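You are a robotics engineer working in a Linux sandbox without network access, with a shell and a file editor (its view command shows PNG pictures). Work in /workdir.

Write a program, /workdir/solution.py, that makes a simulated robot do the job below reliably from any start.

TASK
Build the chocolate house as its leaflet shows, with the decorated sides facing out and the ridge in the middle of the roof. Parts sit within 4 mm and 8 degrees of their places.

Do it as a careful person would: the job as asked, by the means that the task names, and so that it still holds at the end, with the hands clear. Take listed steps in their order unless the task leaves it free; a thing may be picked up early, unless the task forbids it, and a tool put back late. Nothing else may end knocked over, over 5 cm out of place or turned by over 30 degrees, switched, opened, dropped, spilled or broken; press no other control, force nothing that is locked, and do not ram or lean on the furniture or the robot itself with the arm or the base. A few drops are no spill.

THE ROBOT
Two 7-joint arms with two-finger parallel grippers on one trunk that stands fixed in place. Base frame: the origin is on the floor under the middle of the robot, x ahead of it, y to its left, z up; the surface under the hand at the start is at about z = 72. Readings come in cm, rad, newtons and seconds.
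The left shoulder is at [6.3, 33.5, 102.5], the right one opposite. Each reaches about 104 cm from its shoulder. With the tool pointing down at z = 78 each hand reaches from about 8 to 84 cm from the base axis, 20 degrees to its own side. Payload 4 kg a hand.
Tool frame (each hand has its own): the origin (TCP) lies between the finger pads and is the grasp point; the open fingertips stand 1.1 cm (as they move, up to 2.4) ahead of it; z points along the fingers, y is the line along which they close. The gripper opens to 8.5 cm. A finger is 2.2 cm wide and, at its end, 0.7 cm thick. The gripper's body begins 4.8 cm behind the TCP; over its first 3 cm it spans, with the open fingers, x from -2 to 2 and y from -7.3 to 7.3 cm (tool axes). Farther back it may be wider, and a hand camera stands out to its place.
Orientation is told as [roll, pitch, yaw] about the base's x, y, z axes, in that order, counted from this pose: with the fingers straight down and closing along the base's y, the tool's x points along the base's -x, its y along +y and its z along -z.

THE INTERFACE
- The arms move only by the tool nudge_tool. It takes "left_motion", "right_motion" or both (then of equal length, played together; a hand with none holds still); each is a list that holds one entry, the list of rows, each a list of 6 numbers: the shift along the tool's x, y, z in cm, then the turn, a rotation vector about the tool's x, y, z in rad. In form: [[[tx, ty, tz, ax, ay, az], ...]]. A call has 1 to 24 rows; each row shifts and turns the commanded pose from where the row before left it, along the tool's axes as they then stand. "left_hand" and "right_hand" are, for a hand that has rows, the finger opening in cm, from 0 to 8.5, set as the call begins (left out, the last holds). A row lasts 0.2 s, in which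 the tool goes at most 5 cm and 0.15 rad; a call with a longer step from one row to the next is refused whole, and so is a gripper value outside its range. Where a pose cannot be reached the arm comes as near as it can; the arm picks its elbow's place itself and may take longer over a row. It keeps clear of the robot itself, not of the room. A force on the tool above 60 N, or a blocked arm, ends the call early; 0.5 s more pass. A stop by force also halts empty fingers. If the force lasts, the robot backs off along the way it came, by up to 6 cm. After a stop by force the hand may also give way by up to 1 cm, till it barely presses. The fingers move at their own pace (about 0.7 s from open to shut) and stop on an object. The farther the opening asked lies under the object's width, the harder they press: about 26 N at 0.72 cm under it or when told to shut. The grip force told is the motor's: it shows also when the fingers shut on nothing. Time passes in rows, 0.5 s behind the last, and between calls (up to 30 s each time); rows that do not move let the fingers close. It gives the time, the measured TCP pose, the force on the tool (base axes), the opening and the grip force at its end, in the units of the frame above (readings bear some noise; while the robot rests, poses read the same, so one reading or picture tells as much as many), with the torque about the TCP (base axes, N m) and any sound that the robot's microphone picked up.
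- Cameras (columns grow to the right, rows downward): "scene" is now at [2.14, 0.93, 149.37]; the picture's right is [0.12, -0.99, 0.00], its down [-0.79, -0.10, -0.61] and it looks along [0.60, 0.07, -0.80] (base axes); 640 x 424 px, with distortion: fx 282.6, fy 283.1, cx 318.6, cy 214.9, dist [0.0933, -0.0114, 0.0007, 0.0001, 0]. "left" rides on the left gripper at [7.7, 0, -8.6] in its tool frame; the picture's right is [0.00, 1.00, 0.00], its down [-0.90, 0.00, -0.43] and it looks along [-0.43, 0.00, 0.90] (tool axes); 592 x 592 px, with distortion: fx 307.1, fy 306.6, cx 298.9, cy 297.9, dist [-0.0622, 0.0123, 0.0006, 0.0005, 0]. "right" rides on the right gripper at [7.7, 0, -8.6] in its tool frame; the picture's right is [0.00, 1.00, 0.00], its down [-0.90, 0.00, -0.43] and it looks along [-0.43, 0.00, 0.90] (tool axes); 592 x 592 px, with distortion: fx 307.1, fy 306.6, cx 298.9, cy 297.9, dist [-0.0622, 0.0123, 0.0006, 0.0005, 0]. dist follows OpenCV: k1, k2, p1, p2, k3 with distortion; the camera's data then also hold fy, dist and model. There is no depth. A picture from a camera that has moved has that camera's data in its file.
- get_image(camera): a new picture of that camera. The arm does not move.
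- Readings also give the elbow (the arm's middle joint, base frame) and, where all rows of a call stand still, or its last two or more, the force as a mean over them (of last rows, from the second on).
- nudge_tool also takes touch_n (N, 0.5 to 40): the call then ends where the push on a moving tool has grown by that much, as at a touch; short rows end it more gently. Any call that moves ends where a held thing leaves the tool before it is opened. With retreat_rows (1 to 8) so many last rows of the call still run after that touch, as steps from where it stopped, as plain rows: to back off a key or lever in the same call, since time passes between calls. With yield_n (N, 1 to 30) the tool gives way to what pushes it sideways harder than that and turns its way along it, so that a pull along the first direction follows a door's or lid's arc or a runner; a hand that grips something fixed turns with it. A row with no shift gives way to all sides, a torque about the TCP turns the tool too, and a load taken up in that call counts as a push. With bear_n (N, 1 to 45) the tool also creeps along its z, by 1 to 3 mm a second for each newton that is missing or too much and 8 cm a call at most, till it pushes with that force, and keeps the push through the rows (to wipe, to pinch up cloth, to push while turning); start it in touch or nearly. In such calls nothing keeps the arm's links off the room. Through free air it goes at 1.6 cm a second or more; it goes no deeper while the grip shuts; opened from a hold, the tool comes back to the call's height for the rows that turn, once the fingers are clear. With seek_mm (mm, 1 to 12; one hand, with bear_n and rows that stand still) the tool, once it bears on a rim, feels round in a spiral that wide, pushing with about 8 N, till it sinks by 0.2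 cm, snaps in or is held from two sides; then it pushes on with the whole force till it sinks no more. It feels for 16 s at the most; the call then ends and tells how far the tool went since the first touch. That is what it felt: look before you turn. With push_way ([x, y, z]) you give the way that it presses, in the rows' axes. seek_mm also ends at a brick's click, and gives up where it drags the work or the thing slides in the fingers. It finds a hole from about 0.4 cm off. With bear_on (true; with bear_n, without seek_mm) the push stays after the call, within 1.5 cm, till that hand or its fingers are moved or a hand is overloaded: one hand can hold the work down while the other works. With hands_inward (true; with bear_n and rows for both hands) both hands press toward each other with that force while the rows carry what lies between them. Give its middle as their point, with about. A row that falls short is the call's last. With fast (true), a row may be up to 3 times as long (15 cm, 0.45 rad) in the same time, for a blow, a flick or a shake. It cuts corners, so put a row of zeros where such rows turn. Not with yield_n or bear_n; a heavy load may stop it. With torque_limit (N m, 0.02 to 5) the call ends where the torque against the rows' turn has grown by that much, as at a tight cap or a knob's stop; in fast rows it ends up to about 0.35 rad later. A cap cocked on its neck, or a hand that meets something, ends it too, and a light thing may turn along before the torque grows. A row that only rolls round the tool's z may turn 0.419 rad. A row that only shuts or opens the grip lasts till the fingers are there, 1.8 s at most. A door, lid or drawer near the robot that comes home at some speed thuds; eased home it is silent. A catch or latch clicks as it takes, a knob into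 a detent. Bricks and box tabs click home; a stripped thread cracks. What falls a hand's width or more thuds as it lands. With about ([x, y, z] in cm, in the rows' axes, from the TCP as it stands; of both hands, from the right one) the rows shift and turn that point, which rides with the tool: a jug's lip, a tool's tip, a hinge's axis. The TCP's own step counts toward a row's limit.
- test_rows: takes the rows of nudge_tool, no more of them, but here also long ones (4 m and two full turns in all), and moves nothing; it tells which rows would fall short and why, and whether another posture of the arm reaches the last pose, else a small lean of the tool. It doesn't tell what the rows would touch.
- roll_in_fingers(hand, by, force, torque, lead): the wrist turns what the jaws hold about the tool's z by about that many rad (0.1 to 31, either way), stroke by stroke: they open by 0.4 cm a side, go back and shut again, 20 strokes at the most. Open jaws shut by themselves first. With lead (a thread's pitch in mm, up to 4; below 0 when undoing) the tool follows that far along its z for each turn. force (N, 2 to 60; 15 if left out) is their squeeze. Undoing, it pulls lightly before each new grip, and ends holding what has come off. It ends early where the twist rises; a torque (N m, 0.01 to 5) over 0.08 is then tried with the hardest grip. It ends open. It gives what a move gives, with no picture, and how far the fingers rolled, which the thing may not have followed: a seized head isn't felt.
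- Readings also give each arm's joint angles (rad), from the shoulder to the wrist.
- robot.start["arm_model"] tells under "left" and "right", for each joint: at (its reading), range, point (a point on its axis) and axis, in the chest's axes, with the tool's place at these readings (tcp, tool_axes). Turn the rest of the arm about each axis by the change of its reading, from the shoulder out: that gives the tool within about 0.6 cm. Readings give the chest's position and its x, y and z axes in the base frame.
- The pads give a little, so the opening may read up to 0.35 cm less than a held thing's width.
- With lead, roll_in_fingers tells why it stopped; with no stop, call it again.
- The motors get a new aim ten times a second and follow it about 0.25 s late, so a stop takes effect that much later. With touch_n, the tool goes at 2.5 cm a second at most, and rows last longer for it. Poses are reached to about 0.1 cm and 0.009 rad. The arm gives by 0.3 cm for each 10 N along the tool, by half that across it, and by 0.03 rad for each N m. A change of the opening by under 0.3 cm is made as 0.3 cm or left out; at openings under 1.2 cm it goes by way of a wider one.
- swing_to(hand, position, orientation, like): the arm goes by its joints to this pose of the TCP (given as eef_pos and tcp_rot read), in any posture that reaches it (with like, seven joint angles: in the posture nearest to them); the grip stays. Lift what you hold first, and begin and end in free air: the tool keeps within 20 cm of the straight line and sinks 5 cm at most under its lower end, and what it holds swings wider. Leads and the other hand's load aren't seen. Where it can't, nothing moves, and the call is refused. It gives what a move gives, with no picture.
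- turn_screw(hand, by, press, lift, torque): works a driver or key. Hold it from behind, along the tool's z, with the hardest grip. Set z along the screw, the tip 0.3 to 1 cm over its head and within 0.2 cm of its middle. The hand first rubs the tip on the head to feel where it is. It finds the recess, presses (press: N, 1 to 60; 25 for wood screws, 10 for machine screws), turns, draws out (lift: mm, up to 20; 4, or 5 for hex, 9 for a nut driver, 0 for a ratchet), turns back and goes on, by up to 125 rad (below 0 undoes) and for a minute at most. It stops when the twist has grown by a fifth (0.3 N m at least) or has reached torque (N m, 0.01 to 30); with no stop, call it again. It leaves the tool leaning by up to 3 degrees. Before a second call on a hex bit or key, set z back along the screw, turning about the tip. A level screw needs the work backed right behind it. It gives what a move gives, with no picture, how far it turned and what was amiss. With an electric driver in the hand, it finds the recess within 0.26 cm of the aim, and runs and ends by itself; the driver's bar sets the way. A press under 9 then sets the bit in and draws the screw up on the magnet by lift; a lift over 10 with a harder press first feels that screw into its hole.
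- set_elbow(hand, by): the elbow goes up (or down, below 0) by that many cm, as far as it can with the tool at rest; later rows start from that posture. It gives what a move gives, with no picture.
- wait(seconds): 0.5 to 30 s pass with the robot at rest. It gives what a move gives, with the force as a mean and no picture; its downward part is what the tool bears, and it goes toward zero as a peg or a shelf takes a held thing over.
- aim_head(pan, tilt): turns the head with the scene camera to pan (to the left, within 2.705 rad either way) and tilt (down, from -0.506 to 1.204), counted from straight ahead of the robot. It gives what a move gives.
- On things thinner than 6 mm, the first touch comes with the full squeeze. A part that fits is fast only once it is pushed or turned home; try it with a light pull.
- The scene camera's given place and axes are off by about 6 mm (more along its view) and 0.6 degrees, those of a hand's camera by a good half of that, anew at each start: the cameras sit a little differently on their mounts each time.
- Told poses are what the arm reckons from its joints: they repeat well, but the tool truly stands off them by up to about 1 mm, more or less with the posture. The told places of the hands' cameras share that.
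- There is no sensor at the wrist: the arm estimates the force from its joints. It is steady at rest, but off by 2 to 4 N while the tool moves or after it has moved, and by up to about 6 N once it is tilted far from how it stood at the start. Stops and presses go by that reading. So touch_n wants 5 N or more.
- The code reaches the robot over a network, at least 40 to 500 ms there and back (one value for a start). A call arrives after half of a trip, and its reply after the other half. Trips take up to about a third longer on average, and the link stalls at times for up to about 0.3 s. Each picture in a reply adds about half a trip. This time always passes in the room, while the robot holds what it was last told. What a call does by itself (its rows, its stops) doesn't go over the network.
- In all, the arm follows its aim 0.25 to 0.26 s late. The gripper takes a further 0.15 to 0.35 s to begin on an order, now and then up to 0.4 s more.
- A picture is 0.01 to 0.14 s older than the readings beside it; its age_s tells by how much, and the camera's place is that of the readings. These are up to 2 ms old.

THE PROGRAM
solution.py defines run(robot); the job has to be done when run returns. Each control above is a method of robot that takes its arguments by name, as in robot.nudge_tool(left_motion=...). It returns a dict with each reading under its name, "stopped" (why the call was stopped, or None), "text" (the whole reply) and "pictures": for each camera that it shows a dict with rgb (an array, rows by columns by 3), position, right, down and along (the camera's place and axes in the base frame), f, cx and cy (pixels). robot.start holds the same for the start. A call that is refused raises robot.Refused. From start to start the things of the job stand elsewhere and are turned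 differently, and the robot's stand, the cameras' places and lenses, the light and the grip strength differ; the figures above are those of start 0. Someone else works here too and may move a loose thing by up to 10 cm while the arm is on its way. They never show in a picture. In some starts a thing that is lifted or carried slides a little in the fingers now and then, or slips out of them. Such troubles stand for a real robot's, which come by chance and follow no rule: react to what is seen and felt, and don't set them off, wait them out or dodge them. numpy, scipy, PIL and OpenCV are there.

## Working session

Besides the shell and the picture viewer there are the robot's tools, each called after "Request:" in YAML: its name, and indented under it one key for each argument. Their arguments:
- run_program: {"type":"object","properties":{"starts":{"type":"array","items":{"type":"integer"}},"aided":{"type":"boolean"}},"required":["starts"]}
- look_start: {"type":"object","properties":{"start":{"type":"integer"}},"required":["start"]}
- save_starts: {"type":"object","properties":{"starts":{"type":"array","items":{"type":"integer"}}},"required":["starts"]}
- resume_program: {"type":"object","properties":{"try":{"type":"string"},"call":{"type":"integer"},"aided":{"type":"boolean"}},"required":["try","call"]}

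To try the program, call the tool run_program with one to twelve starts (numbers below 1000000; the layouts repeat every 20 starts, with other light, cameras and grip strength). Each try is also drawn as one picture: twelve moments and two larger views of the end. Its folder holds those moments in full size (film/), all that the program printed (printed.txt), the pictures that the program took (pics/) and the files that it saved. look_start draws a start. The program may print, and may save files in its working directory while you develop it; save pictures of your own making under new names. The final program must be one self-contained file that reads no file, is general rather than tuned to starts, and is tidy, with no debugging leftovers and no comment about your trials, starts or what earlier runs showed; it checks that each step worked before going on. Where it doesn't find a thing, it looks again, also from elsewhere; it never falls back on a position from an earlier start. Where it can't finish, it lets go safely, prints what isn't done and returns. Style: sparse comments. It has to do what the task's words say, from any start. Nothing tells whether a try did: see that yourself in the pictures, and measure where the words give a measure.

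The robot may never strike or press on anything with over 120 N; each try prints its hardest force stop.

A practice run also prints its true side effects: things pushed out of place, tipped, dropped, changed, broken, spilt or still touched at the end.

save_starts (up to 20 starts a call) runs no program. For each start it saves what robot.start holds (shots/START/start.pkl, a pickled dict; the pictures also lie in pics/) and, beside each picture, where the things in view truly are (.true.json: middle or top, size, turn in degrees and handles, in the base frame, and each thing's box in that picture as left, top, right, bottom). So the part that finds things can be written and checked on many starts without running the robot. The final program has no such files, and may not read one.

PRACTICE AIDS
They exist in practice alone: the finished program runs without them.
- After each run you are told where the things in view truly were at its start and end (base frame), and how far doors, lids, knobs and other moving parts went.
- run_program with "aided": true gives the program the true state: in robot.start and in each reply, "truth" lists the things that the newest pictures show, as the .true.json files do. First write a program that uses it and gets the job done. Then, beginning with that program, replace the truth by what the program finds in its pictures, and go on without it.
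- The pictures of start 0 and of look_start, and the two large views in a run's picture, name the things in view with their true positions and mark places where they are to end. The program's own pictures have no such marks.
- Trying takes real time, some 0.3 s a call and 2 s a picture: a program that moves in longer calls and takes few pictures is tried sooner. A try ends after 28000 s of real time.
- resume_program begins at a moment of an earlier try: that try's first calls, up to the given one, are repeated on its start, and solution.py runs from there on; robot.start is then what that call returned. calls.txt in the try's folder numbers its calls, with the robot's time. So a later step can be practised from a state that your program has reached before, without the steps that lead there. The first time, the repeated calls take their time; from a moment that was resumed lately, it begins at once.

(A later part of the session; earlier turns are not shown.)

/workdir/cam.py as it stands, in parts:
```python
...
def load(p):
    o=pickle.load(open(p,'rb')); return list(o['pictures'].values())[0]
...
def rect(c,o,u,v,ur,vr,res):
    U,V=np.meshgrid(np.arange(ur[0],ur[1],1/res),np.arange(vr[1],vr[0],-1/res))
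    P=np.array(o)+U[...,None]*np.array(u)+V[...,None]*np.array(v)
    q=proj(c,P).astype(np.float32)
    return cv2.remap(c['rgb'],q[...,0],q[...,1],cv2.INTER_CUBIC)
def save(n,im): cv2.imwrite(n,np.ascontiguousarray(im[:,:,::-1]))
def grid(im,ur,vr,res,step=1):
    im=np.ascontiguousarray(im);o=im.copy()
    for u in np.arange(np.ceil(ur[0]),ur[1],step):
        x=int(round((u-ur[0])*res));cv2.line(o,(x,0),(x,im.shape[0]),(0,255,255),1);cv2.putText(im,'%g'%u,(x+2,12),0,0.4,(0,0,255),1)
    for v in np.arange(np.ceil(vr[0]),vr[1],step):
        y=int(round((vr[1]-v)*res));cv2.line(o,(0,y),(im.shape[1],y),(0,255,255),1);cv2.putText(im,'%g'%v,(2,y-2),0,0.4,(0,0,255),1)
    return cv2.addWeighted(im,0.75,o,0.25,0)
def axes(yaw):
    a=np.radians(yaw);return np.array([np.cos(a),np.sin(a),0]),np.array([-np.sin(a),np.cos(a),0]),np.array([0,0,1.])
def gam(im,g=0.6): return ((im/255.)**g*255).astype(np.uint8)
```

View /workdir/v/a.png

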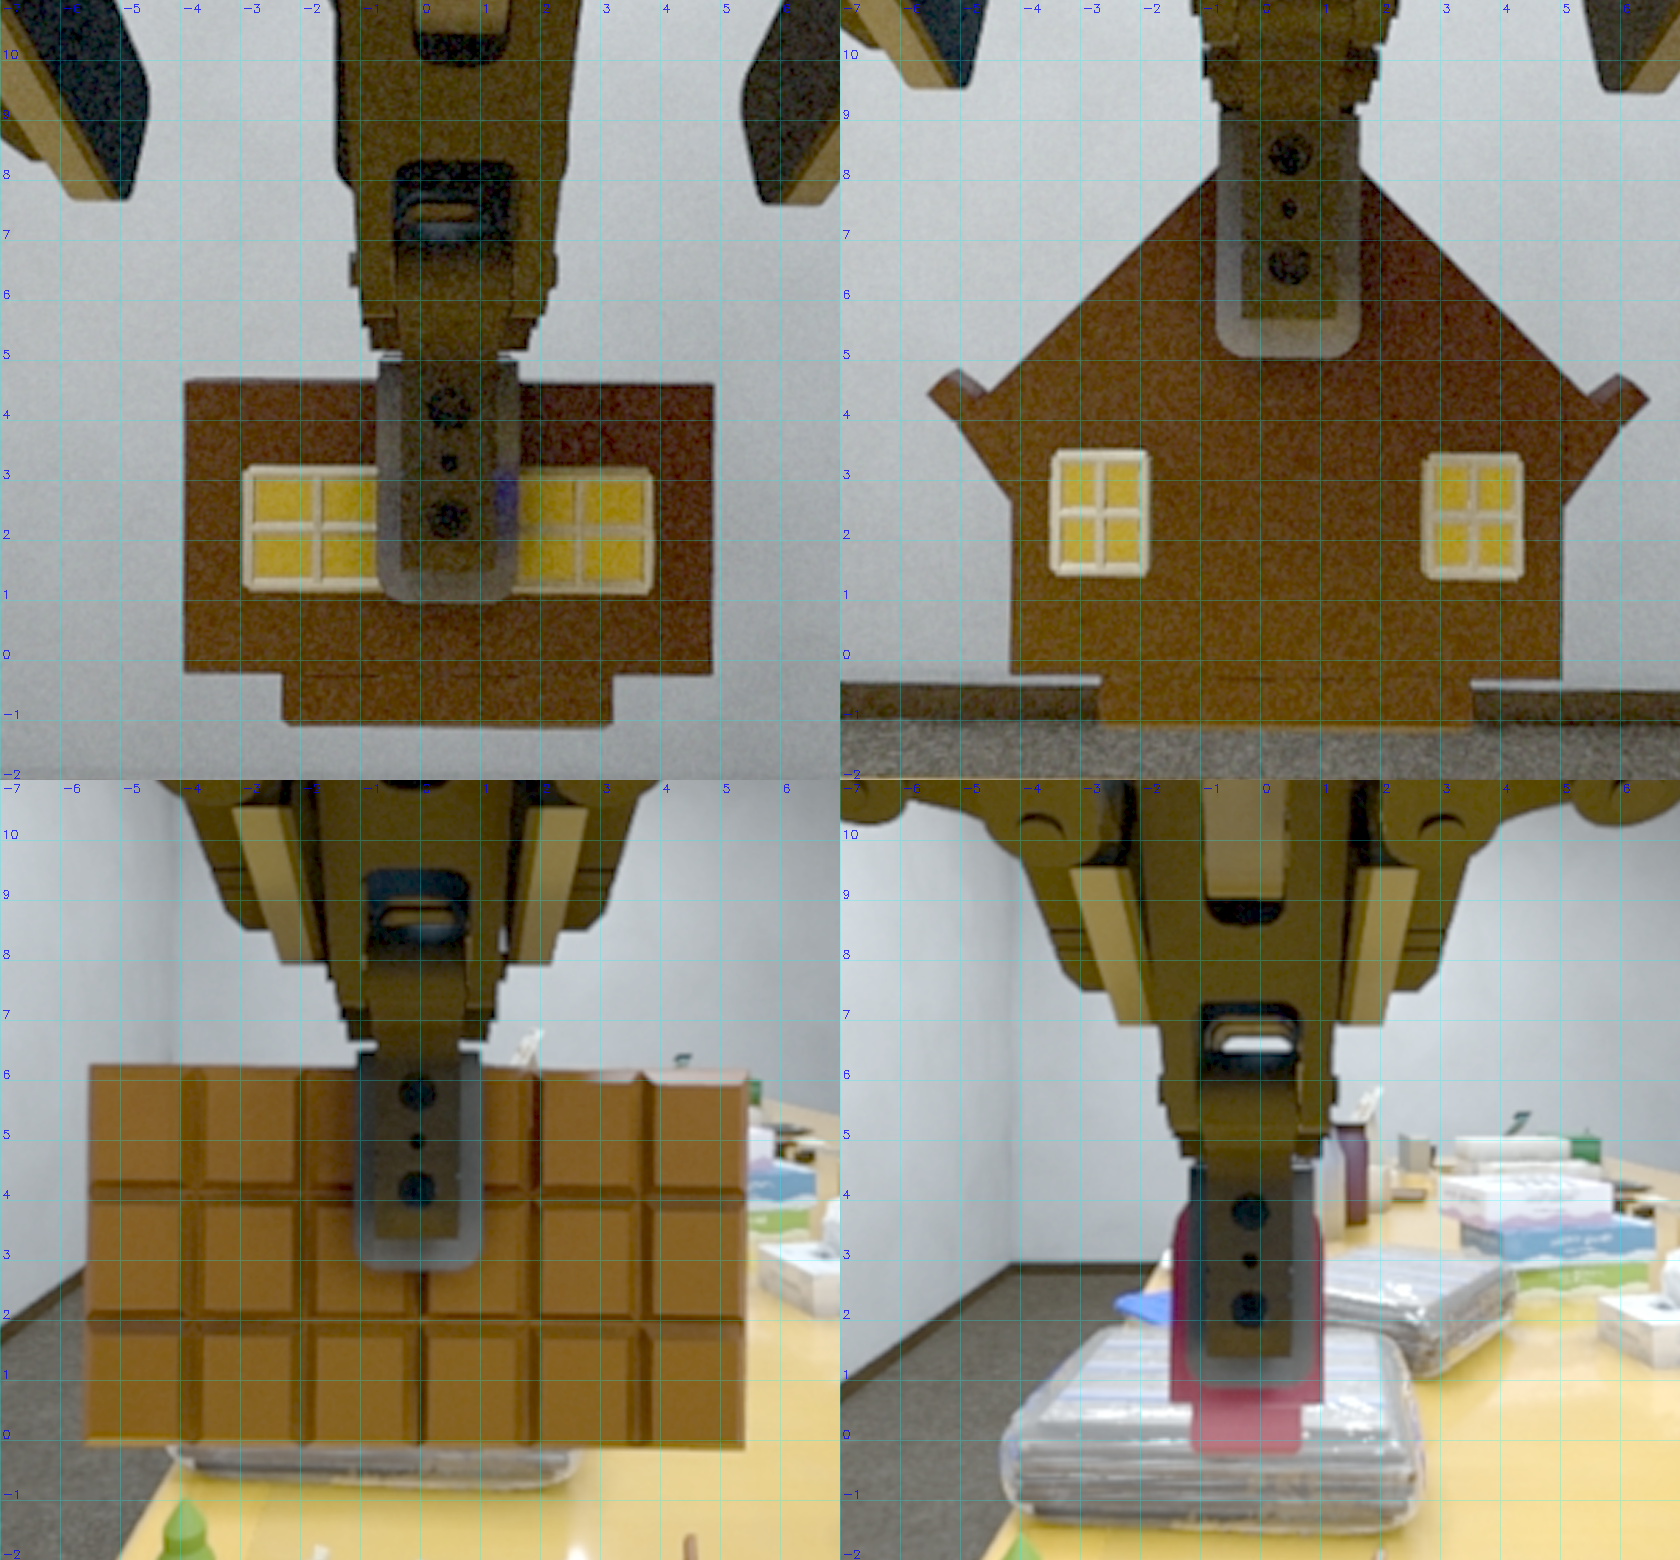

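```bash
cd /workdir; python3 -c "
from cam import *
from ba0 import corr
ims=[]
c=load('runs/004_start1/tree_side.pkl');ims.append(cv2.resize(gam(c['rgb'][::-1,::-1],.5)[170:450,90:370],(600,600),interpolation=cv2.INTER_CUBIC))
c=load('runs/004_start1/tree_face.pkl');ims.append(cv2.resize(gam(c['rgb'][::-1,::-1],.5)[300:450,210:360],(600,600),interpolation=cv2.INTER_CUBIC))
c=load('runs/004_start1/tree_own.pkl');X,Y,Z=axes(154);ims.append(grid(rect(c,[50.9,16.8,72.7],X,Y,(-5,5),(-5,5),60),(-5,5),(-5,5),60))
X,Y,Z=axes(-67);O=np.array([60.4,34.1,73.6])
c=load('runs/002_start0/rh1.pkl');ims.append(grid(rect(c,O-3.2*X-6.9*Y,X,Z,(-4,4),(-2,6),75),(-4,4),(-2,6),75))
c=load('runs/003_start0/s0.pkl');ims.append(grid(rect(c,O-3.2*X-1.1*Y,X,Z,(-4,4),(-2,6),75),(-4,4),(-2,6),75))
c=load('runs/002_start0/rh1.pkl');ims.append(grid(rect(c,O+4.8*X-1.7*Y,X,Z,(-4,4),(-2,6),75),(-4,4),(-2,6),75))
c=load('runs/004_start1/door_side.pkl');ims.append(cv2.resize(gam(c['rgb'][::-1,::-1],.5)[270:440,140:310],(600,600),interpolation=cv2.INTER_CUBIC))
c=load('runs/004_start1/gable_far.pkl');ims.append(cv2.resize(gam(c['rgb'][::-1,::-1],.5)[90:370,160:440],(600,600),interpolation=cv2.INTER_CUBIC))
c=load('runs/004_start1/wall_side.pkl');ims.append(cv2.resize(gam(c['rgb'][::-1,::-1],.45)[40:460,60:480],(600,600),interpolation=cv2.INTER_CUBIC))
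ims=[i[:600,:600] for i in ims]
save('v/a.png',np.vstack([np.hstack(ims[i:i+3]) for i in (0,3,6)]))
"
```

```text
(no output)
```

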